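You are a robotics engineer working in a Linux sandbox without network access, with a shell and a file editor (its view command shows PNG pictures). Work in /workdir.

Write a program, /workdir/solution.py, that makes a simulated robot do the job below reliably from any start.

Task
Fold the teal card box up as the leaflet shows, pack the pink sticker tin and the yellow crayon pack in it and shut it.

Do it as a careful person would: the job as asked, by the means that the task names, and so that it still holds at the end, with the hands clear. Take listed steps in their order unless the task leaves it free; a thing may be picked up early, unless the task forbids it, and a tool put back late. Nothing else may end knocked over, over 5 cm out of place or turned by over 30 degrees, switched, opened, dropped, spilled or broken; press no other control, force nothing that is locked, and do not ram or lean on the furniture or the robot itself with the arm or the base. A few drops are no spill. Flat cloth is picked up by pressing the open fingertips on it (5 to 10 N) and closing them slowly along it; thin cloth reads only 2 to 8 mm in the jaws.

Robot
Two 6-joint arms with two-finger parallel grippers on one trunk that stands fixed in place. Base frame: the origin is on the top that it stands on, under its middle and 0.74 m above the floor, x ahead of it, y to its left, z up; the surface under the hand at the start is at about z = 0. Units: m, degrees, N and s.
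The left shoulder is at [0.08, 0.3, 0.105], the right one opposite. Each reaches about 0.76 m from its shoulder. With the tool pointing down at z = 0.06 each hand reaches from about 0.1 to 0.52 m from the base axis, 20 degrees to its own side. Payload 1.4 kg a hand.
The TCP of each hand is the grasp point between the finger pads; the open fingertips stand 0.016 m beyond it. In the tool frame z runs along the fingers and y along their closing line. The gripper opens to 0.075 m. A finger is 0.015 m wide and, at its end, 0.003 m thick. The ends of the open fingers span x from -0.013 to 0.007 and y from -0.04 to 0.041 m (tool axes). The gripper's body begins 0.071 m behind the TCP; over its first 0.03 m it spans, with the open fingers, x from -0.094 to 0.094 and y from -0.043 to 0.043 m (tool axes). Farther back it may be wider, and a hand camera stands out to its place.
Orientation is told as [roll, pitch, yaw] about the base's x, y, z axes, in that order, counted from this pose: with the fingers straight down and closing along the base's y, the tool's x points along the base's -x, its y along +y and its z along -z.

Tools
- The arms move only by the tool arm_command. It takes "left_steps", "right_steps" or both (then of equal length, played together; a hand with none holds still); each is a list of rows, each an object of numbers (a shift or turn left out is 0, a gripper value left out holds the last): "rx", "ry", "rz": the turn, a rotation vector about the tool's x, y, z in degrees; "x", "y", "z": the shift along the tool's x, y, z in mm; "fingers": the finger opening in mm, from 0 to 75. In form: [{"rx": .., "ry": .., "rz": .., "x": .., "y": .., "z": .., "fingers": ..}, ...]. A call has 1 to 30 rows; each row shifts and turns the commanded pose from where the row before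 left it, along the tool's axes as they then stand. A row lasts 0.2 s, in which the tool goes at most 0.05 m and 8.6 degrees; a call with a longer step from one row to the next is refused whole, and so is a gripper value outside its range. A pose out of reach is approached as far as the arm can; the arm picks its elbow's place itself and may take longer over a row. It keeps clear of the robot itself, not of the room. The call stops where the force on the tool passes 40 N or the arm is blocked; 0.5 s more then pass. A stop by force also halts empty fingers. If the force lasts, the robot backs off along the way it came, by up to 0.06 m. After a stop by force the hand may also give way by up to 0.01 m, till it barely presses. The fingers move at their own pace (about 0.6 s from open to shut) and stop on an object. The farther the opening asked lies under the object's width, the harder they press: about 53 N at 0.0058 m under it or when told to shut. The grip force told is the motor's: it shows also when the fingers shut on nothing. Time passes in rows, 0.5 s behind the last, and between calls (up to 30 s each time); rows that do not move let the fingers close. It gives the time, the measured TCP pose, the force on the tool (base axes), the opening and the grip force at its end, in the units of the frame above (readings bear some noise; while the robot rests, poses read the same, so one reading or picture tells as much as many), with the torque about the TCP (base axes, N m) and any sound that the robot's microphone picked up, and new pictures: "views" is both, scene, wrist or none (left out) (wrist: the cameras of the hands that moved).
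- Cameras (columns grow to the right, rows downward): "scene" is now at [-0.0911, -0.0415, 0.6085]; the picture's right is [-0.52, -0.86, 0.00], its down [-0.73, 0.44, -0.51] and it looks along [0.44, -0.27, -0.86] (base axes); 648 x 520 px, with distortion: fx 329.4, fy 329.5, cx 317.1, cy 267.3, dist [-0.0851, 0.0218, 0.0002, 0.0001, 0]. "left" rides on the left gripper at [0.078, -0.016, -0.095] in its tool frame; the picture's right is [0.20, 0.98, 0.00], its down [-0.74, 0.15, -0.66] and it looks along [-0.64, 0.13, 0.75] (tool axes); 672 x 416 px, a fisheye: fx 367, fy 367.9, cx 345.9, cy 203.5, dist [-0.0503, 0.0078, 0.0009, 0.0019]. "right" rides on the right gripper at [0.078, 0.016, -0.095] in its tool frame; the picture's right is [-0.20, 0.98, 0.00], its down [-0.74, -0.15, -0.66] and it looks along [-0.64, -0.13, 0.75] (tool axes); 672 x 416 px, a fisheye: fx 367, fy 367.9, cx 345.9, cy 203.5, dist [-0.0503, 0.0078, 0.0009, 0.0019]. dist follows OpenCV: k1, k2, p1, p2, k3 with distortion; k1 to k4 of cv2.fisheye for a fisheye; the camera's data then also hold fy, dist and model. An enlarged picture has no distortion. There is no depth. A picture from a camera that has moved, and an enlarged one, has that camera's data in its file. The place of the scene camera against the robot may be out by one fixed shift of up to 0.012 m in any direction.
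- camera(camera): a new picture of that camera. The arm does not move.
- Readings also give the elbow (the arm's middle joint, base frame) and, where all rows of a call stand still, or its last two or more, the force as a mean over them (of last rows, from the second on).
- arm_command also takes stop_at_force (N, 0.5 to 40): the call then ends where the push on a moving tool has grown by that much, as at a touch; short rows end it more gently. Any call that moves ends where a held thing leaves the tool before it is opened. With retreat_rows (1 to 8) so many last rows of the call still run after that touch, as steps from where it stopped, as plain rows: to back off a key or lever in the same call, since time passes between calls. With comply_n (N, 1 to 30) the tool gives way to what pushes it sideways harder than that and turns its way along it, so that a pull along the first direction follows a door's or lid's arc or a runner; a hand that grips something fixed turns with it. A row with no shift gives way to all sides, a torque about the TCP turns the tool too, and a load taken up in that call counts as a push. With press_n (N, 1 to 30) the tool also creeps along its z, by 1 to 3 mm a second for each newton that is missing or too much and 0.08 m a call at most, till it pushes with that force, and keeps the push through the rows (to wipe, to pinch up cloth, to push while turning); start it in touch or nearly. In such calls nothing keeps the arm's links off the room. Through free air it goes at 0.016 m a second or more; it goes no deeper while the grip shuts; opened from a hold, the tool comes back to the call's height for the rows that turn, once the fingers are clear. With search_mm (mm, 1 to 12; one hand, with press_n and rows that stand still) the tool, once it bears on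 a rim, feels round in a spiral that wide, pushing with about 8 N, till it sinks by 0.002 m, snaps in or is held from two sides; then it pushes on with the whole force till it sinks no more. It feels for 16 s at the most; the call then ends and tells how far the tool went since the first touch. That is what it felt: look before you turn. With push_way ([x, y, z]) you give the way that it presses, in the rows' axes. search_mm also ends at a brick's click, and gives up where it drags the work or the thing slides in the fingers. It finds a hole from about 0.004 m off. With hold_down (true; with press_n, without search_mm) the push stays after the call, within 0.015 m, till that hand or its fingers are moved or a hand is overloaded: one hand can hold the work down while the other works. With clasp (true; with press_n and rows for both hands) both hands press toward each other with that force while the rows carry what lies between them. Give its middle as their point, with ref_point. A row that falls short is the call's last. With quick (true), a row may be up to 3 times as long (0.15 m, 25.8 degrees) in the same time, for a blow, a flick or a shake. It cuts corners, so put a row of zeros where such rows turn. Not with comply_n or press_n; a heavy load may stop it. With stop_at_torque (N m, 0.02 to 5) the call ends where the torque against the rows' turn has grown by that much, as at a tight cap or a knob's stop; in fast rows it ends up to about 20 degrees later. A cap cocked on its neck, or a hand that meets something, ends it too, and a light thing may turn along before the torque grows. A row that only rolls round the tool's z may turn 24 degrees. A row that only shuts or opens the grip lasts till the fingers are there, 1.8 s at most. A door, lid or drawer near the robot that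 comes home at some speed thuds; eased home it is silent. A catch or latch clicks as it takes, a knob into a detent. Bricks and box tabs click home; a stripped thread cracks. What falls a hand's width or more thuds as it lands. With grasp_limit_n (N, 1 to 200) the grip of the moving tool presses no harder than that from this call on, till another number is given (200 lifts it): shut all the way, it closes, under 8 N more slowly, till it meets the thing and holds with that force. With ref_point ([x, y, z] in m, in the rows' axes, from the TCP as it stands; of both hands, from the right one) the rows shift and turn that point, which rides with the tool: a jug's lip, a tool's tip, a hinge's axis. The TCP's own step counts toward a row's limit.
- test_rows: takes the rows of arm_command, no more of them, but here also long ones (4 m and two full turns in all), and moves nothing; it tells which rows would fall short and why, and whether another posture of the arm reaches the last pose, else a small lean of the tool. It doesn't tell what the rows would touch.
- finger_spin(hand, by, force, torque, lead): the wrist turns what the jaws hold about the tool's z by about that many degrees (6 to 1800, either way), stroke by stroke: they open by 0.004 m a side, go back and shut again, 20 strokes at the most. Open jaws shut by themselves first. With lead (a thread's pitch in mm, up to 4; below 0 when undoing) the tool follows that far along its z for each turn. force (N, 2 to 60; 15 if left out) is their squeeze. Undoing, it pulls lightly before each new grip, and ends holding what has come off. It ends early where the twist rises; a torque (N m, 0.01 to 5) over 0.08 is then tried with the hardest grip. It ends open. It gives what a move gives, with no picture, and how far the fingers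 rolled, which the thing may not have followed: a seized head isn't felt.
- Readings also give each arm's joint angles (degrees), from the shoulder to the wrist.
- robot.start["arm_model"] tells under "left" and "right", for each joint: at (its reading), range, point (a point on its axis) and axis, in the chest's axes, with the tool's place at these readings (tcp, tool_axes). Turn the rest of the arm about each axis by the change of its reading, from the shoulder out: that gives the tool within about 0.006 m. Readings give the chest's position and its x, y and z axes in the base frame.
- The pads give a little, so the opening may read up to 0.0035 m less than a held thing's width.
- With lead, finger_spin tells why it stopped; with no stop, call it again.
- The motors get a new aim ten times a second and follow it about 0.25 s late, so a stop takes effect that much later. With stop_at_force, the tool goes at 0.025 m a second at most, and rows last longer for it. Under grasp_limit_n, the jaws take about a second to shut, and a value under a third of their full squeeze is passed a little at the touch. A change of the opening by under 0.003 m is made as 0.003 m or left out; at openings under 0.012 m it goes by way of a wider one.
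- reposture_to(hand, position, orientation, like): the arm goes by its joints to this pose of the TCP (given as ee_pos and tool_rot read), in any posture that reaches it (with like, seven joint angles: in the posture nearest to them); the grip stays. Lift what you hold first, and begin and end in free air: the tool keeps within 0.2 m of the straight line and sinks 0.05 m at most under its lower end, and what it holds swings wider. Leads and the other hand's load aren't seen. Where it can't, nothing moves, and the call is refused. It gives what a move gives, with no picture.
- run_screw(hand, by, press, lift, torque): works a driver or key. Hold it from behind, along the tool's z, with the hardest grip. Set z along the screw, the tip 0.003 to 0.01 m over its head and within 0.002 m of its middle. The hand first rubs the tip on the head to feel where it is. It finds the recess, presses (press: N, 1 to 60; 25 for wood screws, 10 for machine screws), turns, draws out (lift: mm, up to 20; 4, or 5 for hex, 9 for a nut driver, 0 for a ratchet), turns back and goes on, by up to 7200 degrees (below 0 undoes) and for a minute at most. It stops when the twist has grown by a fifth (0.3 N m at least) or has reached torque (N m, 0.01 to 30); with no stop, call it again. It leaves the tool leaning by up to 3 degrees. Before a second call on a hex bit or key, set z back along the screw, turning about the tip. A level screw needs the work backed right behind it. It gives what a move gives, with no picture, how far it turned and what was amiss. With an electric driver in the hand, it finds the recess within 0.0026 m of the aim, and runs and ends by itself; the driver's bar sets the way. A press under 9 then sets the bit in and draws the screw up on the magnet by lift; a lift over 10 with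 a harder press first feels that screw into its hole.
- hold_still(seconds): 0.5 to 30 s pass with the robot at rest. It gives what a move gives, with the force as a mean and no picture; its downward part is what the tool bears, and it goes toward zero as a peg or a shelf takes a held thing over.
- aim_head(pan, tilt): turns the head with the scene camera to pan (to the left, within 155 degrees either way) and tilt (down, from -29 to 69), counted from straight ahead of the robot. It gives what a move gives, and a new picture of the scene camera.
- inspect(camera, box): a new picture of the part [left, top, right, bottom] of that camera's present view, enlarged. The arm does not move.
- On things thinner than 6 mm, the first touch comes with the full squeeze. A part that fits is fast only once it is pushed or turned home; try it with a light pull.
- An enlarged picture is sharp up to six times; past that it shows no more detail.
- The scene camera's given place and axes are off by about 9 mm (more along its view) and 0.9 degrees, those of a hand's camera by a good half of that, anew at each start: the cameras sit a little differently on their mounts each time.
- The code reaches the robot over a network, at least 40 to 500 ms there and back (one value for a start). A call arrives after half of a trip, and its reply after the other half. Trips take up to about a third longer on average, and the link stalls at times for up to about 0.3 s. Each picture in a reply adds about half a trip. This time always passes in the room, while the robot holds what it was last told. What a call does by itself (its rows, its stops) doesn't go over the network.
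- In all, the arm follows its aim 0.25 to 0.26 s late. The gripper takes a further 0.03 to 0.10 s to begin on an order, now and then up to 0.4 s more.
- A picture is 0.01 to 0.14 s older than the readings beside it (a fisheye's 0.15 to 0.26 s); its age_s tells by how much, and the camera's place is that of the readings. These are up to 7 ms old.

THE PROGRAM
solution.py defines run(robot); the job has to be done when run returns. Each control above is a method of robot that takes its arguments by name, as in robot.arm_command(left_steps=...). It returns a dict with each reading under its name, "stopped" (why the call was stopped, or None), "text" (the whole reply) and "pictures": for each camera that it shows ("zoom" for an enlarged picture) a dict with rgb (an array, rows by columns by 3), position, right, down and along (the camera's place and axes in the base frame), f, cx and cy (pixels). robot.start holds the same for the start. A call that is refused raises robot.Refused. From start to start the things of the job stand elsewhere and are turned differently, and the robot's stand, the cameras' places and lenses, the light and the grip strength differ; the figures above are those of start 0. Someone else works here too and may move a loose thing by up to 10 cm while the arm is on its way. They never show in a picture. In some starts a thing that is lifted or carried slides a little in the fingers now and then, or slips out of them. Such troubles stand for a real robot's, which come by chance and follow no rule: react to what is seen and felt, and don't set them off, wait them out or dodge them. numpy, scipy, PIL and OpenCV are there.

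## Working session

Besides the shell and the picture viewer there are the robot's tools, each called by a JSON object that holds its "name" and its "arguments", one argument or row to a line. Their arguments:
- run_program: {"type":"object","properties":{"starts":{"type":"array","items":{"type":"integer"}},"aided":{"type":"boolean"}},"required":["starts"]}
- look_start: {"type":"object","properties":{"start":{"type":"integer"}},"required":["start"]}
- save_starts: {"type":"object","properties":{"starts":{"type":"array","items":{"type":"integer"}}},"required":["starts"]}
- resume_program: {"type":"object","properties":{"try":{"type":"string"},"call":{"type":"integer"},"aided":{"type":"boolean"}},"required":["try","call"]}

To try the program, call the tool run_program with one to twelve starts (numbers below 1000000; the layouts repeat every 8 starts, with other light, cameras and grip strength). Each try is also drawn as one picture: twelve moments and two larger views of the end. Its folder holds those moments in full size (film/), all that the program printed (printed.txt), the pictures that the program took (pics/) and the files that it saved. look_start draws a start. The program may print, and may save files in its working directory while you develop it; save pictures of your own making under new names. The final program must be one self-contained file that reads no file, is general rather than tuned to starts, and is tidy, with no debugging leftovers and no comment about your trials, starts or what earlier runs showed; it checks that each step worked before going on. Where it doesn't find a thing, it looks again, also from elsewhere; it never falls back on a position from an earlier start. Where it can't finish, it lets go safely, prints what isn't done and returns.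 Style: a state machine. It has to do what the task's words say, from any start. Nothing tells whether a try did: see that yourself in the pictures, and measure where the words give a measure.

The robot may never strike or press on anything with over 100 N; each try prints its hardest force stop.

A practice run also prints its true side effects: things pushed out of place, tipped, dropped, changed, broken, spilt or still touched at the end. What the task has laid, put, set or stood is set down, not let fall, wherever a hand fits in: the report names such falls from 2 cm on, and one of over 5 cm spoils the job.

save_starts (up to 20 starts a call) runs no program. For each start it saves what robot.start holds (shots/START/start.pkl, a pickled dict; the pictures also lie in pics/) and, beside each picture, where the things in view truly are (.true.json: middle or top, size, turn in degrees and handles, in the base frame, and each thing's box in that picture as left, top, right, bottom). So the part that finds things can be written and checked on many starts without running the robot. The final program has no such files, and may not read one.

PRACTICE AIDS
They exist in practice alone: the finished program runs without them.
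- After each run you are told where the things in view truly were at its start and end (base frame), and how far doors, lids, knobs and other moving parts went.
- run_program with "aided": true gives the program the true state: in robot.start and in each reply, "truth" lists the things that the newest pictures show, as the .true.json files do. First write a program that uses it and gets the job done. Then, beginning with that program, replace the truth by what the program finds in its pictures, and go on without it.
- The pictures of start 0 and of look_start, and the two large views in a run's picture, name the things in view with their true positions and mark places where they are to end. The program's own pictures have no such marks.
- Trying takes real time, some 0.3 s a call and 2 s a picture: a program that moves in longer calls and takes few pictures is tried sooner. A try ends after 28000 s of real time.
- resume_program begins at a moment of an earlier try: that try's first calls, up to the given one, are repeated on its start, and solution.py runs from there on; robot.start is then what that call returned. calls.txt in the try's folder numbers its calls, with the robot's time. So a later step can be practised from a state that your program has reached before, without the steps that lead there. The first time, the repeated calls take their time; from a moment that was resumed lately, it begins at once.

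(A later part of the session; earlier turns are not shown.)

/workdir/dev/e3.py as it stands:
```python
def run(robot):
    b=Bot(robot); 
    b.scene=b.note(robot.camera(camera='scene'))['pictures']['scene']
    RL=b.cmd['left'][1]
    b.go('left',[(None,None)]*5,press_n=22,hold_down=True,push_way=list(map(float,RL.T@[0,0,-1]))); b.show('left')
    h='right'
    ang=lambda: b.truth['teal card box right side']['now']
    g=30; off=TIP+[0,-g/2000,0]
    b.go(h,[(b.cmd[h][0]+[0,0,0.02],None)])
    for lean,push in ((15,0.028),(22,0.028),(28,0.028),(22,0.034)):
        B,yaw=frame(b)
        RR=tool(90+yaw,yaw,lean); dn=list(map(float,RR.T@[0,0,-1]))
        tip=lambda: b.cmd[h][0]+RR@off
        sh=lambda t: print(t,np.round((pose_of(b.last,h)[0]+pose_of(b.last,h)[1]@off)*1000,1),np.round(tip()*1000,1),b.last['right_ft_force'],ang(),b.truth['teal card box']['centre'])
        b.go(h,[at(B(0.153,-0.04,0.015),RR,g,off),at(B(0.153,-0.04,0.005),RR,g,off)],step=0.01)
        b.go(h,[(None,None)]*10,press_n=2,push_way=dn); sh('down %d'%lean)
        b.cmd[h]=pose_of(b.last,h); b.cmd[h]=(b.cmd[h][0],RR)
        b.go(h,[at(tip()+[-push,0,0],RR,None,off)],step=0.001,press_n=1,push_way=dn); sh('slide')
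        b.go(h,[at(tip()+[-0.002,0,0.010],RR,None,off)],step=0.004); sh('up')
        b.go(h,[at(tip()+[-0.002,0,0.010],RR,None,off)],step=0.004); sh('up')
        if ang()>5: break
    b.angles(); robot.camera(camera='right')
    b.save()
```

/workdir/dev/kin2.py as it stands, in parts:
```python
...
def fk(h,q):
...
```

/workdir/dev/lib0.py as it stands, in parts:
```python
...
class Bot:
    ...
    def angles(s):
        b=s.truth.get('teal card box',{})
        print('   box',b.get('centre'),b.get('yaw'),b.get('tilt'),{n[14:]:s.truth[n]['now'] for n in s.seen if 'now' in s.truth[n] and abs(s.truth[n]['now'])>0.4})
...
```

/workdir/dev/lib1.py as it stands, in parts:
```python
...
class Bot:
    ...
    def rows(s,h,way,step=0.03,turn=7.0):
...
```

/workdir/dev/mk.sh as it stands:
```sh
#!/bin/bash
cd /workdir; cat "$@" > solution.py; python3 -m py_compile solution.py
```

View /tmp/m0.png

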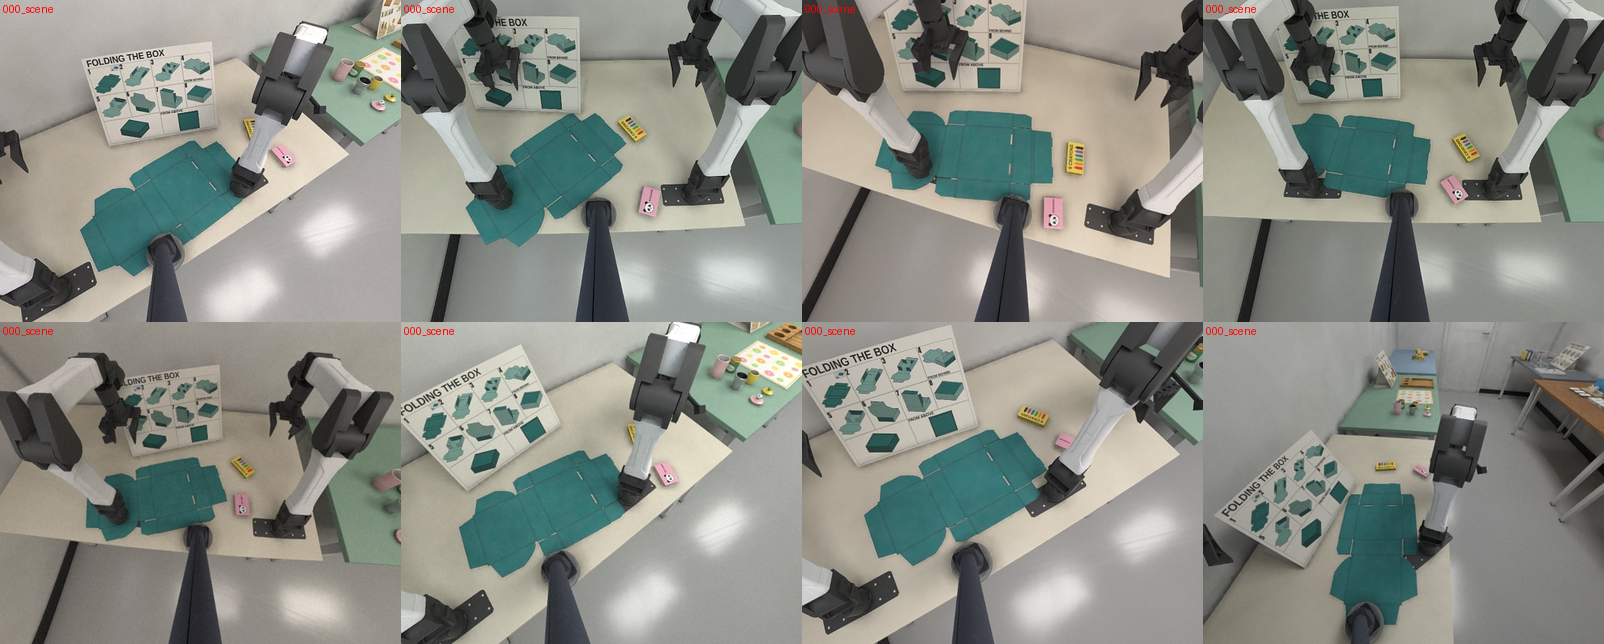

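```bash
mkdir -p /workdir/src && cd /workdir/src && cat > a_geom.py <<'E'
import itertools
import math

import cv2
import numpy as np
from scipy.spatial.transform import Rotation

HANDS = ("left", "right")
OTHER = {"left": "right", "right": "left"}


# ---------------------------------------------------------------- frames (4 x 4, mm, degrees)

def shift(x=0.0, y=0.0, z=0.0):
    frame = np.eye(4)
    frame[:3, 3] = x, y, z
    return frame


def spin(axis, angle):
    i, j = {"x": (1, 2), "y": (2, 0), "z": (0, 1)}[axis]
    c, s = math.cos(math.radians(angle)), math.sin(math.radians(angle))
    frame = np.eye(4)
    frame[i, i], frame[i, j], frame[j, i], frame[j, j] = c, -s, s, c
    return frame


def twist(vector):
    """Frame from a rotation vector and a shift."""
    frame = shift(*vector[3:6])
    frame[:3, :3] = cv2.Rodrigues(np.radians(vector[:3]))[0]
    return frame


def untwist(frame):
    return np.r_[Rotation.from_matrix(frame[:3, :3]).as_rotvec(degrees=True), frame[:3, 3]]


def inverse(frame):
    out = np.eye(4)
    out[:3, :3] = frame[:3, :3].T
    out[:3, 3] = -out[:3, :3] @ frame[:3, 3]
    return out


def carry(frame, points):
    return np.asarray(points, float) @ frame[:3, :3].T + frame[:3, 3]


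def planar(x, y, yaw):
    return shift(x, y) @ spin("z", yaw)


def unplanar(frame):
    return np.array([frame[0, 3], frame[1, 3], math.degrees(math.atan2(frame[1, 0], frame[0, 0]))])


def between(a, b, step, turn):
    """Poses from a (left out) to b, at most step mm and turn degrees apart."""
    change = untwist(inverse(a) @ b)
    count = math.ceil(max(np.linalg.norm(change[3:]) / step, np.linalg.norm(change[:3]) / turn, 0.5) - 1e-6)
    return [a @ twist(change * (i + 1) / count) for i in range(count)]


def unit(vector):
    return vector / (np.linalg.norm(vector, axis=-1, keepdims=True) + 1e-12)


def dot(a, b):
    return (a * b).sum(-1)


def cross(a, b):
    return a[..., [1, 2, 0]] * b[..., [2, 0, 1]] - a[..., [2, 0, 1]] * b[..., [1, 2, 0]]


# ---------------------------------------------------------------- the arms

FOOT = {"left": np.array([60.0, 300.0, 0.0]), "right": np.array([60.0, -300.0, 0.0])}
SHOULDER_OUT, SHOULDER_UP = 20.0, 105.0
UPPER_ARM, FOREARM, WRIST_LINK, ELBOW_BEND = 264.0, 252.2, 73.9, math.radians(13.76)
WRIST_IN_TOOL = np.array([-44.1, 0.0, -166.5])
JOINT_RANGE = np.array([[-148, 148], [-88, 118], [29, 175], [-88, 88], [-88, 88], [-118, 118]], float)
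UP = np.array([0.0, 0.0, 1.0])
DOWN = np.diag([-1.0, 1.0, -1.0, 1.0])
TIP = 16.0
WIDE = 75.0


def arm_plane(azimuth):
    c, s = np.cos(azimuth), np.sin(azimuth)
    return np.stack([c, s, 0 * c], -1), np.stack([-s, c, 0 * c], -1)


def joints_for(hand, pose):
    """Joint angles for one tool pose or a stack of them."""
    x, z = pose[..., :3, 0], pose[..., :3, 2]
    wrist = pose[..., :3, 3] + pose[..., :3, :3] @ WRIST_IN_TOOL - FOOT[hand]
    azimuth = np.arctan2(wrist[..., 1], wrist[..., 0])
    out, side = arm_plane(azimuth)
    pitch = np.arctan2(dot(z, out), z[..., 2]) % (2 * np.pi)
    normal = out * np.cos(pitch)[..., None] - UP * np.sin(pitch)[..., None]
    reach = dot(wrist, out) - SHOULDER_OUT - WRIST_LINK * np.sin(pitch)
    height = wrist[..., 2] - SHOULDER_UP - WRIST_LINK * np.cos(pitch)
    elbow = np.arccos(np.clip((reach ** 2 + height ** 2 - UPPER_ARM ** 2 - FOREARM ** 2) / (2 * UPPER_ARM * FOREARM), -1, 1))
    shoulder = np.arctan2(reach, height) - np.arctan2(FOREARM * np.sin(elbow), UPPER_ARM + FOREARM * np.cos(elbow))
    return np.degrees(np.stack([azimuth, shoulder, elbow + ELBOW_BEND, pitch - shoulder - elbow - ELBOW_BEND,
                                np.arcsin(np.clip(dot(z, side), -1, 1)),
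                                np.arctan2(dot(x, cross(z, normal)), dot(x, normal))], -1))


def chain(hand, joints):
    """Tool pose, the points shoulder, elbow, forearm's end and wrist, and the axis of the fifth joint."""
    q = np.radians(joints)[..., None]
    out, side = arm_plane(q[..., 0, 0])
    q2, q3, q4, q5, q6 = (q[..., i, :] for i in range(1, 6))

    def link(angle):
        return out * np.sin(angle) + UP * np.cos(angle)

    shoulder = FOOT[hand] + out * SHOULDER_OUT + UP * SHOULDER_UP
    elbow = shoulder + UPPER_ARM * link(q2)
    knuckle = elbow + FOREARM * link(q2 + q3 - ELBOW_BEND)
    along, normal = link(q2 + q3 + q4), link(q2 + q3 + q4 + np.pi / 2)
    wrist = knuckle + WRIST_LINK * along
    z = along * np.cos(q5) + side * np.sin(q5)
    x = normal * np.cos(q6) + cross(z, normal) * np.sin(q6)
    pose = np.zeros(z.shape[:-1] + (4, 4))
    pose[..., :3, :3] = np.stack([x, cross(z, x), z], -1)
    pose[..., :3, 3] = wrist - pose[..., :3, :3] @ WRIST_IN_TOOL
    pose[..., 3, 3] = 1.0
    return pose, np.stack([shoulder, elbow, knuckle, wrist], -2), normal


def pose_at(hand, joints):
    return chain(hand, joints)[0]


def joint_room(joints):
    return np.minimum(joints - JOINT_RANGE[:, 0], JOINT_RANGE[:, 1] - joints).min(-1)


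# Balls (x, y, z, radius) that cover a finger, with y counted from its pad, and the hand behind the fingers.
FINGER_BALLS = np.array([[0, 2, 11, 5], [-2, 3, 2, 7], [-6, 4, -9, 9], [-18, 5, -14, 8], [-6, 8, -27, 12], [-30, 8, -30, 12],
                         [-8, 13, -48, 15], [-35, 13, -50, 15], [-60, 13, -54, 13]], float)
HAND_BALLS = np.array([[x, y, -78, 18] for x in (-78, -44, -10) for y in (-28, 0, 28)]
                      + [[-44, 0, -105, 34], [-44, 0, -135, 34], [-44, 0, -166, 38], [15, 0, -95, 14], [45, 0, -100, 14],
                         [83, 0, -103, 30]], float)
LINK_SHARES = np.linspace(0, 1, 7)[:, None]
LINK_RADII = np.r_[[40] * 6, 48, [40] * 6, 38, 36, 34]
FINGER_COUNT = 2 * len(FINGER_BALLS)
HAND_COUNT = FINGER_COUNT + len(HAND_BALLS)
BALL_RADII = np.r_[FINGER_BALLS[:, 3], FINGER_BALLS[:, 3], HAND_BALLS[:, 3], LINK_RADII]


def balls(hand, joints, gap):
    """Centres of the balls that cover an arm, for a stack of joint angles."""
    pose, points, normal = chain(hand, joints)
    finger = FINGER_BALLS[:, :3] + [0, gap / 2, 0]
    local = np.vstack([finger, finger * [1, -1, 1], HAND_BALLS[:, :3]])
    shoulder, elbow, knuckle, wrist = (points[:, i, None] for i in range(4))
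    return np.concatenate([local @ pose[:, :3, :3].transpose(0, 2, 1) + pose[:, None, :3, 3],
                           shoulder + (elbow - shoulder) * LINK_SHARES, elbow + (knuckle - elbow) * LINK_SHARES[1:],
                           (knuckle + wrist) / 2, wrist - 40 * normal[:, None], (knuckle + wrist) / 2 - 30 * normal[:, None]], 1)


def fingertip(frame, flip, offset=0.0):
    """Tool pose with the fingers along the frame's -z, closing along its y, their middle offset along y from its origin."""
    return frame @ shift(0, offset, TIP) @ spin("z", 0 if flip > 0 else 180) @ DOWN


# ---------------------------------------------------------------- the box

# Each panel has a frame on its crease: x along the crease, y out over the panel, z off its inner face.
# name: (parent, crease middle x, y, direction, outline)
def mirrored(half):
    return half + [(-x, y) for x, y in half[::-1]]


def ear(way):
    return [(way * x, y) for x, y in [(-26.2, 0), (-26.2, 60.8), (16.2, 60.8), (26.1, 40.6), (26.1, 0)]]


def wing(way):
    return [(way * x, y) for x, y in [(-70.2, 0), (-68, 9.2), (-61.2, 19.2), (-49.9, 28.9), (-34.2, 38.9), (-14.9, 48.8),
                                      (50.8, 48.8), (70.3, 0)]]


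SIDE = mirrored([(79.5, 0), (79.5, 56.7)])
PANELS = {
    "base": (None, 0, 0, 0, mirrored([(91.5, -81.5), (91.5, 81.5)])),
    "right side": ("base", 91.5, 0, -90, SIDE),
    "left side": ("base", -91.5, 0, 90, SIDE),
    "right front ear": ("right side", 78.2, 28.7, -90, ear(-1)),
    "right back ear": ("right side", -78.2, 28.7, 90, ear(1)),
    "left front ear": ("left side", -78.2, 28.7, 90, ear(1)),
    "left back ear": ("left side", 78.2, 28.7, -90, ear(-1)),
    "front wall": ("base", 0, -81.4, 180, mirrored([(92, 0), (92, 58)])),
    "wall top": ("front wall", 0, 58, 0, mirrored([(87.7, 0), (87.7, 6.8)])),
    "inner wall": ("wall top", 0, 6.8, 0, mirrored([(87.5, 0), (85, 57.8), (67.2, 57.8), (65.6, 60.8), (34.2, 60.8), (32.2, 57.8)])),
    "back wall": ("base", 0, 81.6, 0, mirrored([(90.5, 0), (90.5, 58.2)])),
    "lid": ("back wall", 0, 58.2, 0, mirrored([(87, 0), (87, 153.2)])),
    "right lid wing": ("lid", 87, 77, -90, wing(-1)),
    "left lid wing": ("lid", -87, 77, 90, wing(1)),
    "lid flap": ("lid", 0, 153.2, 0, mirrored([(81.5, 0), (70, 50.7)])),
}
CARD = 3.0
CREASE = {name: shift(x, y) @ spin("z", way) for name, (_, x, y, way, _) in PANELS.items()}
OUTLINE = {name: np.array(panel[4], float) for name, panel in PANELS.items()}
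DEPTH = {name: outline[:, 1].max() for name, outline in OUTLINE.items()}


class Box:
    """Where the box lies and how far each crease is folded."""

    def __init__(self, place, folds=None):
        self.place = place
        self.folds = dict.fromkeys(PANELS, 0.0) | (folds or {})

    def changed(self, place=None, folds=None):
        return Box(self.place if place is None else place, self.folds | (folds or {}))

    def frames(self):
        frames = {None: self.place @ shift(z=CARD / 2)}
        for name, panel in PANELS.items():
            frames[name] = frames[panel[0]] @ CREASE[name] @ spin("x", self.folds[name])
        del frames[None]
        return frames

    def crease(self, name):
        """The panel's frame as it would be with its own crease flat."""
        return self.frames()[name] @ spin("x", -self.folds[name])

    def blocks(self, skip=()):
        out = []
        for name, frame in self.frames().items():
            if name not in skip:
                low, high = OUTLINE[name].min(0), OUTLINE[name].max(0)
                out.append((frame @ shift(*(low + high) / 2), np.r_[(high - low) / 2, CARD / 2]))
        return out


# ---------------------------------------------------------------- keeping clear

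MAST_ROOM = 55.0


class Room:
    """Things to keep clear of: blocks (frame, half sizes), the table, the mast and the other arm."""

    def __init__(self, blocks, other=None):
        self.frames = np.array([inverse(frame)[:3] for frame, _ in blocks]).reshape(-1, 3, 4)
        self.halves = np.array([half for _, half in blocks]).reshape(-1, 3)
        self.other = other

    def clearance(self, hand, joints, gap, touching=False):
        """Least distance for each row of joint angles; with touching, the fingers are left out."""
        joints = np.atleast_2d(joints)
        first = FINGER_COUNT if touching else 0
        every = balls(hand, joints, gap)
        centres, radii = every[:, first:], BALL_RADII[first:]
        distance = np.minimum(centres[..., 2], np.hypot(centres[..., 0], centres[..., 1]) - MAST_ROOM)
        if len(self.frames):
            local = (centres @ self.frames[:, :, :3].reshape(-1, 3).T).reshape(*centres.shape[:2], -1, 3) + self.frames[:, :, 3]
            outside = np.abs(local) - self.halves
            apart = np.linalg.norm(np.maximum(outside, 0), axis=-1) + np.minimum(outside.max(-1), 0)
            distance = np.minimum(distance, apart.min(-1))
        least = np.minimum((distance - radii).min(1), 5 * joint_room(joints))
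        own = every[:, :HAND_COUNT, None] - every[:, None, HAND_COUNT:HAND_COUNT + 5]
        own = np.linalg.norm(own, axis=-1) - BALL_RADII[:HAND_COUNT, None] - 45
        foot = np.linalg.norm(every[:, :HAND_COUNT] - FOOT[hand] - 35 * UP, axis=-1) - BALL_RADII[:HAND_COUNT] - 55
        least = np.minimum(least, np.minimum(own.min((1, 2)), foot.min(1)))
        if self.other is not None:
            square = dot(every, every)[..., None] + dot(self.other, self.other) - 2 * every @ self.other.T
            least = np.minimum(least, (np.sqrt(np.maximum(square, 0)) - BALL_RADII[:, None] - BALL_RADII).min((1, 2)) - 5)
        return least


def joint_line(a, b, step=2.5):
    return np.linspace(a, b, int(np.abs((b - a) * [1.3, 1.3, 1, 0.7, 0.7, 0.5]).max() / step) + 2)


def find_way(room, hand, start, goal, gap, want=14.0):
    """Joint angles that lead from start to goal clear of the room, or None."""
    ends = np.array([start, goal])
    at_ends = np.minimum(room.clearance(hand, ends, gap) - 1.5, want)

    def free(a, b):
        line = joint_line(a, b)
        away = np.abs(line[:, None] - ends).max(-1)
        return (room.clearance(hand, line, gap) >= np.minimum(want, (at_ends + 0.8 * np.maximum(away - 2, 0)).min(1))).all()

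    def shortened(way):
        out, i = [way[0]], 0
        while i < len(way) - 1:
            i = next((j for j in range(len(way) - 1, i + 1, -1) if free(way[i], way[j])), i + 1)
            out.append(way[i])
        return out

    if free(start, goal):
        return [start, goal]
    for rise in (40, 80, 140):
        lifted = np.clip(joints_for(hand, shift(z=rise) @ pose_at(hand, ends)), JOINT_RANGE[:, 0] + 4, JOINT_RANGE[:, 1] - 4)
        way = [start, *lifted, goal]
        if all(free(a, b) for a, b in zip(way, way[1:])):
            return shortened(way)
    chance = np.random.default_rng(0)
    trees = [[[start]], [[goal]]]
    low = np.maximum(ends.min(0) - [35, 45, 45, 60, 50, 40], JOINT_RANGE[:, 0] + 4)
    high = np.minimum(ends.max(0) + [35, 15, 30, 30, 50, 40], JOINT_RANGE[:, 1] - 4)
    for turn in range(1500):
        mine, theirs = trees[turn % 2], trees[1 - turn % 2]
        target = chance.uniform(low, high)
        branch = min(mine, key=lambda way: np.linalg.norm(way[-1] - target))
        target = branch[-1] + unit(target - branch[-1]) * chance.uniform(8, 45)
        if free(branch[-1], target):
            mine.append(branch + [target])
            nearest = min(theirs, key=lambda way: np.linalg.norm(way[-1] - target))
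            if free(target, nearest[-1]):
                way = mine[-1] + nearest[::-1]
                return shortened(way if turn % 2 == 0 else way[::-1])
    return None
E
cd /workdir && cat > dev/lib2.py <<'E'

np.set_printoptions(precision=1,suppress=True,linewidth=170)
import pickle
OFF={'left':np.array([1.52,0.82,0.05,2.93,0.81,1.5]),'right':np.array([0.27,0.7,-0.1,0.26,-1.92,-1.97])}
def read_pose(r,h):
    T=shift(*np.array(r[h+'_ee_pos'])*1000); T[:3,:3]=Rotation.from_euler('xyz',r[h+'_tool_rot'],degrees=True).as_matrix()@DOWN[:3,:3]; return T
PARK={'left':np.array([35,-20,95,75,0,0.]),'right':np.array([-35,-20,95,75,0,0.])}
class Bot:
    def __init__(s,robot):
        s.r=robot; s.last=robot.start; s.truth={}; s.txt=open('out.txt','w'); s.log=[]
        s.cmd={h:read_pose(s.last,h) for h in HANDS}; s.note(robot.start); s.dirty=dict.fromkeys(HANDS,False)
    def p(s,*a): print(*a,file=s.txt,flush=True)
    def note(s,r):
        if 'left_ee_pos' in r: s.last=r
        for t in r.get('truth') or []: s.truth[t['name']]=t
        s.seen=[t['name'] for t in r.get('truth') or []]
        if 'scene' in r.get('pictures',{}): s.scene=r['pictures']['scene']
        for k,v in r.items():
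            if 'sound' in k or 'hear' in k or 'micro' in k: s.p('SOUND',k,v)
        return r
    def look(s): return s.note(s.r.camera(camera='scene'))
    def box(s):
        t=s.truth['teal card box']; x,y=np.array(t['centre'][:2])*1000; yaw=t['yaw']
        f={n:s.truth['teal card box '+n]['now'] for n in PANELS if 'teal card box '+n in s.truth}
        return Box(planar(x,y,yaw),f)
    def q(s,h): return joints_for(h,read_pose(s.last,h))+OFF[h]
    def now(s,h): return pose_at(h,s.q(h))
    def qaim(s,h): return joints_for(h,s.cmd[h])+OFF[h]
    def aim(s,h): return pose_at(h,s.qaim(h))
    def gap(s,h): return s.last[h+'_finger_gap']*1000
    def blocks(s):
        t=s.truth['card box leaflet']; L=planar(t['centre'][0]*1000,t['centre'][1]*1000,t['yaw'])
        out=[(L@shift(0,-96,0)@spin('x',-22)@shift(0,60,143),np.array([210,60,143.]))]
        for n in('pink sticker tin','yellow crayon pack'):
            if n in s.truth:
                t=s.truth[n]; out.append((shift(*np.array(t['centre'])*1000)@spin('z',t['yaw']),np.array(t['size'])*500))
        return out
    def room(s,h,box=True):
        o=OTHER[h]; return Room(s.blocks()+(s.box().blocks() if box else []),balls(o,s.q(o)[None],s.gap(o))[0])
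    def play(s,h,poses,gaps=None,**kw):
        if gaps is None or np.isscalar(gaps): gaps=[gaps]*len(poses)
        C=pose_at(h,joints_for(h,np.array(poses))-OFF[h]); rows=[]; c=s.cmd[h]
        for T,g in zip(C,gaps):
            for S in between(c,T,48,8.4):
                d=untwist(inverse(c)@S); row=dict(zip(('rx','ry','rz','x','y','z'),map(float,d)))
                if g is not None: row['fingers']=float(g)
                rows.append((row,S)); c=S
        way=kw.pop('push_way',-UP)
        for i in range(0,len(rows),30):
            c=rows[i:i+30]; k=dict(kw)
            if i+30<len(rows): k.pop('views',None)
            if 'press_n' in k: k['push_way']=list(map(float,s.cmd[h][:3,:3].T@way))
            r=s.note(s.r.arm_command(**{h+'_steps':[x[0] for x in c]},**k)); s.cmd[h]=c[-1][1].copy()
            short=[(k,v) for k,v in r.items() if 'out of reach' in k or 'short' in k]
            if short or r['stopped']:
                s.p('STOP',h,short,r['stopped']); s.cmd[h]=read_pose(r,h); break
            if 'press_n' in kw:
                s.cmd[h][:3,3]+=way*((read_pose(r,h)-s.cmd[h])[:3,3]@way); s.dirty[h]=True
        return r
    def move(s,h,poses,gap=None,step=20,turn=5,**kw):
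        out=[]; a=s.aim(h)
        for T in poses: out+=between(a,T,step,turn); a=T
        return s.play(h,out,gap,**kw)
    def stay(s,h,n,gap=None,**kw): return s.play(h,[s.aim(h)]*n,gap,**kw)
    def sync(s,h):
        if s.dirty[h]:
            s.cmd[h][2,3]=read_pose(s.last,h)[2,3]; s.dirty[h]=False
    def travel(s,h,goal,gap=None,**kw):
        s.sync(h)
        if goal.shape==(4,4): goal=joints_for(h,goal)
        g=max(s.gap(h),gap or 0); room=s.room(h)
        way=find_way(room,h,s.qaim(h),goal,g)
        s.p('travel',h,'clear',room.clearance(h,np.array([s.qaim(h),goal]),g),'way',way and len(way))
        Q=np.vstack([joint_line(a,b,4.5)[1:] for a,b in zip(way,way[1:])])
        return s.play(h,list(pose_at(h,Q)),gap,**kw)
    def show(s,h,tag='',frame=None):
        r=s.last; b=s.truth['teal card box']; F=inverse(s.box().place if frame is None else frame); N=s.now(h); A=s.aim(h)
        s.p(tag,h[0],'tip',carry(F@N,[0,0,TIP]),'lag',F[:3,:3]@(carry(N,[0,0,TIP])-carry(A,[0,0,TIP])),'rot',untwist(F@N@inverse(F@A))[:3],'F',F[:3,:3]@r[h+'_ft_force'],'gap %.1f %.0f'%(s.gap(h),r[h+'_gripper_force']),'box',[int(1000*c) for c in b['centre']],b['yaw'],b['tilt'],
            ' '.join('%s=%.0f'%(''.join(w[0] for w in n[14:].split()),s.truth[n]['now']) for n in s.seen if 'now' in s.truth[n] and abs(s.truth[n]['now'])>0.7))
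    def zoom(s,P,w=80):
        c=s.scene; d=np.array(P)/1000-c['position']
        a,e=(d@c['right'])/(d@c['along']),(d@c['down'])/(d@c['along']); k=c['dist']; r2=a*a+e*e; q=1+k[0]*r2+k[1]*r2*r2
        u=np.clip(c['cx']+c['f']*a*q,w,648-w); v=np.clip(c['cy']+c['f']*e*q,w*.8,520-w*.8)
        return s.note(s.r.inspect(camera='scene',box=[int(u-w),int(v-w*.8),int(u+w),int(v+w*.8)]))
    def clear(s,h,poses,gap,box=False): return s.room(h,box).clearance(h,joints_for(h,np.array(poses)),gap,True)
E
cat > dev/t1.py <<'E'
import sys,time; sys.path.insert(0,'/workdir/src'); sys.path.insert(0,'/workdir/dev')
from a_geom import *
import kin2
q=np.array([20,10,80,70,15,30.]); T=pose_at('right',q); p,R=kin2.fk('right',np.radians(q))[:2]
print(np.abs(T[:3,3]-p*1000).max(),np.abs(T[:3,:3]-R).max(),joints_for('right',T))
b=Box(planar(214,-122,0))
for n,f in b.frames().items(): print(n,np.round(carry(f,np.c_[OUTLINE[n],0*OUTLINE[n][:,0]])[:,:2]-[214,-122],1).tolist())
r=Room(b.blocks(),balls('left',q[None],75)[0]); t=time.time(); print(r.clearance('right',np.tile(q,(100,1)),75)[0],time.time()-t)
E
python3 dev/t1.py; python3 --version
```

```text
5.684341886080802e-14 0.0 [20. 10. 80. 70. 15. 30.]
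base [[91.5, -81.5], [91.5, 81.5], [-91.5, 81.5], [-91.5, -81.5]]
right side [[91.5, -79.5], [148.2, -79.5], [148.2, 79.5], [91.5, 79.5]]
left side [[-91.5, 79.5], [-148.2, 79.5], [-148.2, -79.5], [-91.5, -79.5]]
right front ear [[94.0, -78.2], [94.0, -139.0], [136.4, -139.0], [146.3, -118.8], [146.3, -78.2]]
right back ear [[94.0, 78.2], [94.0, 139.0], [136.4, 139.0], [146.3, 118.8], [146.3, 78.2]]
left front ear [[-94.0, -78.2], [-94.0, -139.0], [-136.4, -139.0], [-146.3, -118.8], [-146.3, -78.2]]
left back ear [[-94.0, 78.2], [-94.0, 139.0], [-136.4, 139.0], [-146.3, 118.8], [-146.3, 78.2]]
front wall [[-92.0, -81.4], [-92.0, -139.4], [92.0, -139.4], [92.0, -81.4]]
wall top [[-87.7, -139.4], [-87.7, -146.2], [87.7, -146.2], [87.7, -139.4]]
inner wall [[-87.5, -146.2], [-85.0, -204.0], [-67.2, -204.0], [-65.6, -207.0], [-34.2, -207.0], [-32.2, -204.0], [32.2, -204.0], [34.2, -207.0], [65.6, -207.0], [67.2, -204.0], [85.0, -204.0], [87.5, -146.2]]
back wall [[90.5, 81.6], [90.5, 139.8], [-90.5, 139.8], [-90.5, 81.6]]
lid [[87.0, 139.8], [87.0, 293.0], [-87.0, 293.0], [-87.0, 139.8]]
right lid wing [[87.0, 146.6], [96.2, 148.8], [106.2, 155.6], [115.9, 166.9], [125.9, 182.6], [135.8, 201.9], [135.8, 267.6], [87.0, 287.1]]
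left lid wing [[-87.0, 146.6], [-96.2, 148.8], [-106.2, 155.6], [-115.9, 166.9], [-125.9, 182.6], [-135.8, 201.9], [-135.8, 267.6], [-87.0, 287.1]]
lid flap [[81.5, 293.0], [70.0, 343.7], [-70.0, 343.7], [-81.5, 293.0]]
65.0 0.014374732971191406
Python 3.13.15
```

```bash
cd /workdir && cat > dev/e6.py <<'E'
def pinch_pose(F,x,a,gap,lean,flip,z=0):
    return fingertip(F@shift(x,-a,1.5+z)@spin('x',lean),flip,gap/2)
def run(robot):
    b=Bot(robot); b.note(robot.aim_head(pan=-25,tilt=66))
    h='right'; n='right side'; F=b.box().crease(n)
    best=None
    for flip in(1,-1):
        for x in(-50,-25,0,25,50):
            c=b.clear(h,[pinch_pose(F,x,8,70,l,flip) for l in(-45,-30,0,20,45)],70); b.p(flip,x,c)
            if best is None or c[2:].min()>best[0]: best=(c[2:].min(),flip,x)
    _,flip,x=best
    b.travel(h,pinch_pose(F,x,8,70,-2,flip,35),70)
    for it,(top,P,N) in enumerate([(30,18,22),(45,12,16),(45,12,16)]):
        F=b.box().crease(n); th=b.box().folds[n]
        b.move(h,[pinch_pose(F,x,8,70,-2,flip,35),pinch_pose(F,x,8,70,-2,flip,5)],70); b.show(h,'over',F)
        b.stay(h,7,press_n=N); b.show(h,'down',F)
        b.stay(h,4,0,press_n=N,grasp_limit_n=P); b.show(h,'pinch',F)
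        g=b.gap(h)
        for l0 in ([0,top] if it==0 else [0,15,30,top])[1:]:
            b.move(h,[pinch_pose(F,x,8,g,l0,flip,-3)],turn=5,press_n=N); b.show(h,'roll %d'%l0,F)
        robot.camera(camera=h); b.look()
        b.stay(h,3,75); b.show(h,'open',F)
        b.move(h,[shift(z=50)@b.aim(h)]); b.sync(h); b.show(h,'up',F)
        b.move(h,[pinch_pose(F,x,8,70,-2,flip,50)]); b.look(); b.show(h,'SET',F)
E
dev/mk.sh src/a_geom.py dev/lib2.py dev/e6.py; cat > dev/o.sh <<'E'
#!/bin/bash
cd /workdir; d=$(ls -d runs/* | tail -1); echo $d; cat $d/out.txt; tail -15 $d/printed.txt
E
chmod +x dev/o.sh
```

```text
(no output)
```

{"name": "run_program", "arguments": {
  "starts": [6],
  "aided": true
}}

```text
start 6: the program ran to its end; ended at 64 s after 37 calls; force stops 0; side effects: none; picture: runs/014_start6/film.png
truly, at the start (base frame, m): teal card box middle [0.214, -0.122, 0.002], turned 1.0 degrees; pink sticker tin middle [0.169, -0.439, 0.009], turned 30.0 degrees; teal card box inside top [0.214, -0.12, 0.003], turned 1.0 degrees; yellow crayon pack middle [0.328, -0.404, 0.008], turned 32.0 degrees; teal card box right lid wing middle [0.321, 0.099, 0.002], turned to 0.0 degrees (shut 90.0, open 0.0); teal card box lid flap middle [0.211, 0.196, 0.002], turned to 0.0 degrees (shut 90.0, open 0.0); teal card box lid middle [0.212, 0.095, 0.002], turned to 0.0 degrees (shut 90.0, open 0.0); teal card box right back ear middle [0.334, -0.013, 0.002], turned to 0.0 degrees (shut 90.0, open 0.0); card box leaflet middle [0.515, -0.027, 0.133], turned -98.0 degrees; teal card box left lid wing middle [0.102, 0.097, 0.002], turned to 0.0 degrees (shut 90.0, open 0.0); teal card box back wall middle [0.213, -0.011, 0.002], turned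 to -0.0 degrees (shut 90.0, open 0.0); teal card box inner wall middle [0.216, -0.297, 0.002], turned to -0.0 degrees (shut 90.0, open 0.0); teal card box wall top middle [0.216, -0.265, 0.002], turned to -0.0 degrees (shut 90.0, open 0.0); teal card box left front ear middle [0.095, -0.231, 0.002], turned to -0.0 degrees (shut 90.0, open 0.0); teal card box right side middle [0.335, -0.12, 0.002], turned to -0.0 degrees (shut 90.0, open 0.0); teal card box front wall middle [0.215, -0.232, 0.002], turned to -0.0 degrees (shut 90.0, open 0.0)
truly, at the end (base frame, m): teal card box middle [0.228, -0.127, 0.002], turned 1.0 degrees; pink sticker tin middle [0.169, -0.439, 0.009], turned 30.0 degrees; teal card box inside top [0.228, -0.125, 0.003], turned 1.0 degrees; teal card box right side middle [0.343, -0.124, 0.019], turned to 36.2 degrees (shut 90.0, open 0.0); teal card box right back ear middle [0.34, -0.017, 0.019], turned to 0.1 degrees (shut 90.0, open 0.0); teal card box right front ear middle [0.345, -0.232, 0.019], turned to -0.0 degrees (shut 90.0, open 0.0); teal card box back wall middle [0.225, -0.016, 0.002], turned to 0.0 degrees (shut 90.0, open 0.0); teal card box front wall middle [0.23, -0.237, 0.002], turned to 0.1 degrees (shut 90.0, open 0.0); card box leaflet middle [0.515, -0.027, 0.133], turned -98.0 degrees; teal card box wall top middle [0.231, -0.27, 0.002], turned to -0.0 degrees (shut 90.0, open 0.0); teal card box right lid wing middle [0.333, 0.095, 0.002], turned to 0.0 degrees (shut 90.0, open 0.0); teal card box inner wall middle [0.231, -0.302, 0.002], turned to -0.0 degrees (shut 90.0, open 0.0); teal card box lid flap middle [0.221, 0.19, 0.002], turned to 0.0 degrees (shut 90.0, open 0.0); teal card box left side middle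 [0.107, -0.129, 0.002], turned to 0.2 degrees (shut 90.0, open 0.0); teal card box lid middle [0.223, 0.09, 0.002], turned to -0.0 degrees (shut 90.0, open 0.0); teal card box left back ear middle [0.105, -0.021, 0.002], turned to 0.1 degrees (shut 90.0, open 0.0)
truly, parts that move: teal card box right lid wing turns from 90 (shut) to 0 (open) degrees: 0 at the start, 0 to 0 on the way, 0 at the end; teal card box lid flap turns from 90 (shut) to 0 (open) degrees: 0 at the start, 0 to 0 on the way, 0 at the end; teal card box lid turns from 90 (shut) to 0 (open) degrees: 0 at the start, -0.1 to 0 on the way, -0 at the end; teal card box right back ear turns from 90 (shut) to 0 (open) degrees: 0 at the start, 0 to 0.1 on the way, 0.1 at the end; teal card box left lid wing turns from 90 (shut) to 0 (open) degrees: 0 at the start, 0 to 0 on the way, 0 at the end; teal card box back wall turns from 90 (shut) to 0 (open) degrees: -0 at the start, -0 to 0.1 on the way, 0 at the end; teal card box inner wall turns from 90 (shut) to 0 (open) degrees: -0 at the start, -0 to -0 on the way, -0 at the end; teal card box wall top turns from 90 (shut) to 0 (open) degrees: -0 at the start, -0 to -0 on the way, -0 at the end
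```

```bash
/workdir/dev/o.sh
```

```text
runs/014_start6
1 -50 [-70.1 -27.7 -26.6 -54.5 -76.2]
1 -25 [-74.4 -32.4  -7.7 -34.1 -55.1]
1 0 [-79.  -37.   12.7 -11.4 -31.2]
1 25 [-83.9 -41.5  34.6  13.5  -4.3]
1 50 [-76.4 -46.   45.6  40.6  25.8]
-1 -50 [-120.5  -11.1   65.    65.    56.4]
-1 -25 [-93.3 -15.8  64.4  65.   56.4]
-1 0 [-76.2 -20.6  60.7  65.   56.4]
-1 25 [-67.8 -25.3  57.1  65.   56.4]
-1 50 [-72.1 -29.9  53.5  65.   56.4]
travel right clear [45.1 33.7] way 3
over r tip [-1.  27.8  5.2] lag [-1.   0.8 -0.1] rot [-0.   0.1 -0.1] F [0.1 1.8 1.4] gap 70.0 0 box [214, -122, 2] 1.0 0 
down r tip [ 0.2 26.7 -4.7] lag [ 0.1 -0.2 -0. ] rot [-0.   0.  -0.2] F [-2.9  2.3 21.6] gap 70.0 0 box [214, -122, 2] 1.0 0 
pinch r tip [ 0.4 24.7 -4.4] lag [ 0.3 -2.2 -0. ] rot [-0.3 -0.  -0.3] F [-2.5  2.3 21.9] gap 64.9 16 box [214, -122, 2] 1.0 0 
roll 30 r tip [ 1.3 27.7 11. ] lag [1.2 7.7 0.5] rot [ 2.4 -0.9  0.1] F [ 0.7 -6.9 15.5] gap 40.8 0 box [227, -125, 2] 1.0 0 rs=11
open r tip [ 0.4 40.1 21.3] lag [ 0.3 20.  10.8] rot [ 6.  -1.1 -0.1] F [-0.2 -1.1 19.6] gap 74.1 0 box [228, -125, 2] 1.0 0 rs=11
up r tip [ 0.8 22.7 53.2] lag [0.7 2.6 0.1] rot [ 0.3 -0.3  0. ] F [ 0.   0.5 -0.4] gap 75.1 0 box [224, -125, 2] 1.0 0 rs=11
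SET r tip [-0.1 28.1 50. ] lag [-0.1  1.1 -0.3] rot [ 0.3  0.  -0.4] F [ 1.4 -1.6 -0.8] gap 75.1 0 box [224, -125, 2] 1.0 0 rs=11
over r tip [-1.5 27.9  5.8] lag [-1.5  0.9  0.5] rot [ 0.   0.1 -0. ] F [-0.5  0.1  0.7] gap 69.0 0 box [224, -125, 2] 1.0 0 rs=11
down r tip [-0.6 27.3 -3.9] lag [-0.7  0.4 -0. ] rot [ 0.   0.1 -0. ] F [-1.9  1.1 15. ] gap 69.0 0 box [224, -125, 2] 1.0 0 rs=11
pinch r tip [-0.5 25.6 -3.8] lag [-0.5 -1.3 -0. ] rot [-0.5 -0.1 -0.2] F [-1.  -1.  13.6] gap 63.2 9 box [225, -125, 2] 1.0 0 rs=11
roll 15 r tip [-0.3 23.3  6. ] lag [-0.3  0.8  0.1] rot [ 0.4 -0.5 -0.4] F [-1.9 -3.  25. ] gap 61.9 11 box [225, -125, 2] 1.0 0 rs=32
roll 30 r tip [-1.2 23.  14.7] lag [-1.2  3.6  0.2] rot [ 1.1 -0.4 -0.2] F [-2.5 -4.3 14.6] gap 53.7 15 box [222, -124, 2] 1.0 0 rs=42
roll 45 r tip [-0.7 21.9 22.1] lag [-0.7  7.5  0.5] rot [ 2.4 -0.5 -0.4] F [-1.4 -3.  10.3] gap 53.0 10 box [228, -125, 2] 1.0 0 rs=59
open r tip [-0.8 26.8 29.3] lag [-0.8 12.4  7.8] rot [ 4.7 -0.6 -0.9] F [-0.1 -2.5 13.9] gap 74.1 0 box [228, -125, 2] 1.0 0 rs=25
up r tip [ 1.2 15.6 63.1] lag [1.1 1.3 0.1] rot [ 0.3 -0.6 -0.2] F [-0.6 -0.8 -1.8] gap 75.1 0 box [226, -125, 2] 1.0 0 rs=25
SET r tip [-1.5 27.6 48.8] lag [-1.5  0.6 -1.5] rot [ 0.1 -0.2 -0. ] F [ 2.1 -2.7 -0.3] gap 75.1 0 box [226, -125, 2] 1.0 0 rs=25
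over r tip [-1.7 28.3  4.4] lag [-1.7  1.3 -0.9] rot [ 0.2 -0.2 -0.1] F [ 0.3 -0.5  0.1] gap 71.1 0 box [226, -125, 2] 1.0 0 rs=25
down r tip [-1.1 27.6 -3.9] lag [-1.1  0.7  0. ] rot [ 0.3 -0.2 -0.1] F [-3.2  1.8 18.5] gap 70.7 0 box [226, -125, 2] 1.0 0 rs=25
pinch r tip [-0.5 23.3 -4. ] lag [-0.6 -3.6 -0. ] rot [-0.8 -0.1 -0.3] F [-1.4 -1.1 13.5] gap 55.4 7 box [226, -126, 2] 1.0 0 rs=26
roll 15 r tip [-1.1 22.3  5.3] lag [-1.1  3.5  0.1] rot [ 0.9 -0.4 -0.3] F [-2.4 -3.5 24.4] gap 51.7 8 box [226, -126, 2] 1.0 0 rs=46
roll 30 r tip [-1.1 20.7 13. ] lag [-1.1  4.7  0.3] rot [ 1.5 -0.5 -0.4] F [-2.  -6.3 17.9] gap 48.6 14 box [226, -126, 2] 1.0 0 rs=61
roll 45 r tip [-1.4 18.6 19.7] lag [-1.4  7.   0.6] rot [ 2.4 -0.6 -0.5] F [-0.  -2.5  8.3] gap 47.3 8 box [230, -127, 2] 1.0 0 rs=78
open r tip [-1.2 25.4 29.3] lag [-1.2 13.8 10.2] rot [ 5.1 -0.7 -1.1] F [-0.4 -3.3 14.4] gap 74.1 0 box [230, -127, 2] 1.0 0 rs=36
up r tip [-0.9 14.5 60.4] lag [-0.9  2.9  0. ] rot [ 0.3 -0.2 -0.1] F [-2.8  0.8 -0.8] gap 75.1 0 box [228, -127, 2] 1.0 0 rs=36
SET r tip [-1.8 28.5 50.5] lag [-1.8  1.5  0.2] rot [0.1 0.2 0.1] F [ 1.2 -2.6  0. ] gap 75.1 0 box [228, -127, 2] 1.0 0 rs=36
```

```bash
cd /workdir && cat > dev/e7.py <<'E'
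def hold(b,h,u,v,N=8,opts=None):
    P=b.box().place; best=None
    for yaw in range(0,360,30):
        for lx in(0,-15):
            T=fingertip(P@shift(u,v,3)@spin('x',lx if v>0 else -lx)@spin('z',yaw),1); c=min(b.clear(h,[T],0)[0],60)+abs(lx)*.3-abs(joints_for(h,T)[5])*.05
            if best is None or c>best[0]: best=(c,T)
    T=best[1]; b.travel(h,shift(z=30)@T,0); b.move(h,[shift(z=4)@T]); b.stay(h,7,press_n=N,hold_down=True); b.show(h,'hold')
def push_pose(F,x,th,flip,r=44):
    lean=np.interp(th,[30,90,180],[-18,0,25])
    if th<90:
        e=carry(spin('x',th),[0,57,-1.5]); return fingertip(F@shift(x,e[1],e[2])@spin('x',lean)@shift(0,5,-13),flip)
    e=carry(spin('x',th),[0,r,-1.5]); return fingertip(F@shift(x,e[1],e[2])@spin('x',lean)@shift(0,3,0),flip)
def run(robot):
    b=Bot(robot); b.look()
    h='right'; n='right side'; flip=-1; x=30
    hold(b,'left',-20,190,10)
    for top,wait in[(90,0),(90,10),(120,0),(150,0),(178,0),(178,10)]:
        F=b.box().crease(n); th=b.box().folds[n]-10
        T=push_pose(F,x,th,flip); b.move(h,[shift(z=max(0,100-b.aim(h)[2,3]))@b.aim(h),shift(z=60)@T,T],0)
        b.move(h,[push_pose(F,x,t,flip) for t in np.arange(th,top+.1,(top-th)/12)]); b.show(h,'top %d'%top,F)
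        for i in range(2):
            lag=(b.now(h)-push_pose(F,x,top,flip))[:3,3]; b.move(h,[shift(*-lag)@b.aim(h)]); b.show(h,'  corr',F)
        if wait: b.note(robot.hold_still(seconds=wait))
        b.look()
        b.move(h,[push_pose(F,x,t,flip) for t in np.linspace(top,top*.5-15,10)]); b.show(h,'SET',F)
E
dev/mk.sh src/a_geom.py dev/lib2.py dev/e7.py
```

```text
(no output)
```

{"name": "resume_program", "arguments": {
  "try": "014_start6",
  "call": 37,
  "aided": true
}}

```text
start 6: the program ran to its end; ended at 148 s after 42 calls; force stops 0; side effects: mail box lid is still touched; picture: runs/015_start6/film.png
truly, at the start (base frame, m): teal card box middle [0.214, -0.122, 0.002], turned 1.0 degrees; pink sticker tin middle [0.169, -0.439, 0.009], turned 30.0 degrees; teal card box inside top [0.214, -0.12, 0.003], turned 1.0 degrees; yellow crayon pack middle [0.328, -0.404, 0.008], turned 32.0 degrees; teal card box right lid wing middle [0.321, 0.099, 0.002], turned to 0.0 degrees (shut 90.0, open 0.0); teal card box lid flap middle [0.211, 0.196, 0.002], turned to 0.0 degrees (shut 90.0, open 0.0); teal card box lid middle [0.212, 0.095, 0.002], turned to 0.0 degrees (shut 90.0, open 0.0); teal card box right back ear middle [0.334, -0.013, 0.002], turned to 0.0 degrees (shut 90.0, open 0.0); card box leaflet middle [0.515, -0.027, 0.133], turned -98.0 degrees; teal card box left lid wing middle [0.102, 0.097, 0.002], turned to 0.0 degrees (shut 90.0, open 0.0); teal card box back wall middle [0.213, -0.011, 0.002], turned to -0.0 degrees (shut 90.0, open 0.0); teal card box inner wall middle [0.216, -0.297, 0.002], turned to -0.0 degrees (shut 90.0, open 0.0); teal card box wall top middle [0.216, -0.265, 0.002],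 turned to -0.0 degrees (shut 90.0, open 0.0); teal card box left front ear middle [0.095, -0.231, 0.002], turned to -0.0 degrees (shut 90.0, open 0.0); teal card box right side middle [0.335, -0.12, 0.002], turned to -0.0 degrees (shut 90.0, open 0.0); teal card box front wall middle [0.215, -0.232, 0.002], turned to -0.0 degrees (shut 90.0, open 0.0)
truly, at the end (base frame, m): teal card box middle [0.2, -0.128, 0.002], turned -5.0 degrees; pink sticker tin middle [0.169, -0.439, 0.009], turned 30.0 degrees; teal card box inside top [0.2, -0.126, 0.003], turned -5.0 degrees; yellow crayon pack middle [0.328, -0.404, 0.008], turned 32.0 degrees; teal card box lid middle [0.219, 0.088, 0.002], turned to 0.0 degrees (shut 90.0, open 0.0); teal card box right side middle [0.292, -0.136, 0.031], turned to 88.4 degrees (shut 90.0, open 0.0); teal card box back wall middle [0.21, -0.018, 0.002], turned to -0.0 degrees (shut 90.0, open 0.0); teal card box right front ear middle [0.289, -0.243, 0.03], turned to -13.3 degrees (shut 90.0, open 0.0); teal card box left lid wing middle [0.11, 0.101, 0.002], turned to 0.1 degrees (shut 90.0, open 0.0); teal card box right lid wing middle [0.328, 0.081, 0.002], turned to 0.1 degrees (shut 90.0, open 0.0); teal card box lid flap middle [0.228, 0.188, 0.002], turned to 0.1 degrees (shut 90.0, open 0.0); teal card box right back ear middle [0.308, -0.03, 0.03], turned to -13.6 degrees (shut 90.0, open 0.0); teal card box left back ear middle [0.089, -0.01, 0.002], turned to 0.3 degrees (shut 90.0, open 0.0); teal card box front wall middle [0.19, -0.238, 0.002], turned to 0.1 degrees (shut 90.0, open 0.0); teal card box wall top middle [0.187, -0.271, 0.002], turned to -0.0 degrees (shut 90.0, open 0.0); teal card box inner wall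 middle [0.184, -0.302, 0.002], turned to -0.0 degrees (shut 90.0, open 0.0)
truly, parts that move: teal card box right lid wing turns from 90 (shut) to 0 (open) degrees: 0 at the start, 0 to 0.1 on the way, 0.1 at the end; teal card box lid flap turns from 90 (shut) to 0 (open) degrees: 0 at the start, 0 to 0.1 on the way, 0.1 at the end; teal card box lid turns from 90 (shut) to 0 (open) degrees: 0 at the start, -0.1 to 0.1 on the way, 0 at the end; teal card box right back ear turns from 90 (shut) to 0 (open) degrees: 0 at the start, -29.7 to 0.1 on the way, -13.6 at the end; teal card box left lid wing turns from 90 (shut) to 0 (open) degrees: 0 at the start, 0 to 0.1 on the way, 0.1 at the end; teal card box back wall turns from 90 (shut) to 0 (open) degrees: -0 at the start, -0 to 0.1 on the way, -0 at the end; teal card box inner wall turns from 90 (shut) to 0 (open) degrees: -0 at the start, -0 to -0 on the way, -0 at the end; teal card box wall top turns from 90 (shut) to 0 (open) degrees: -0 at the start, -0 to -0 on the way, -0 at the end
```

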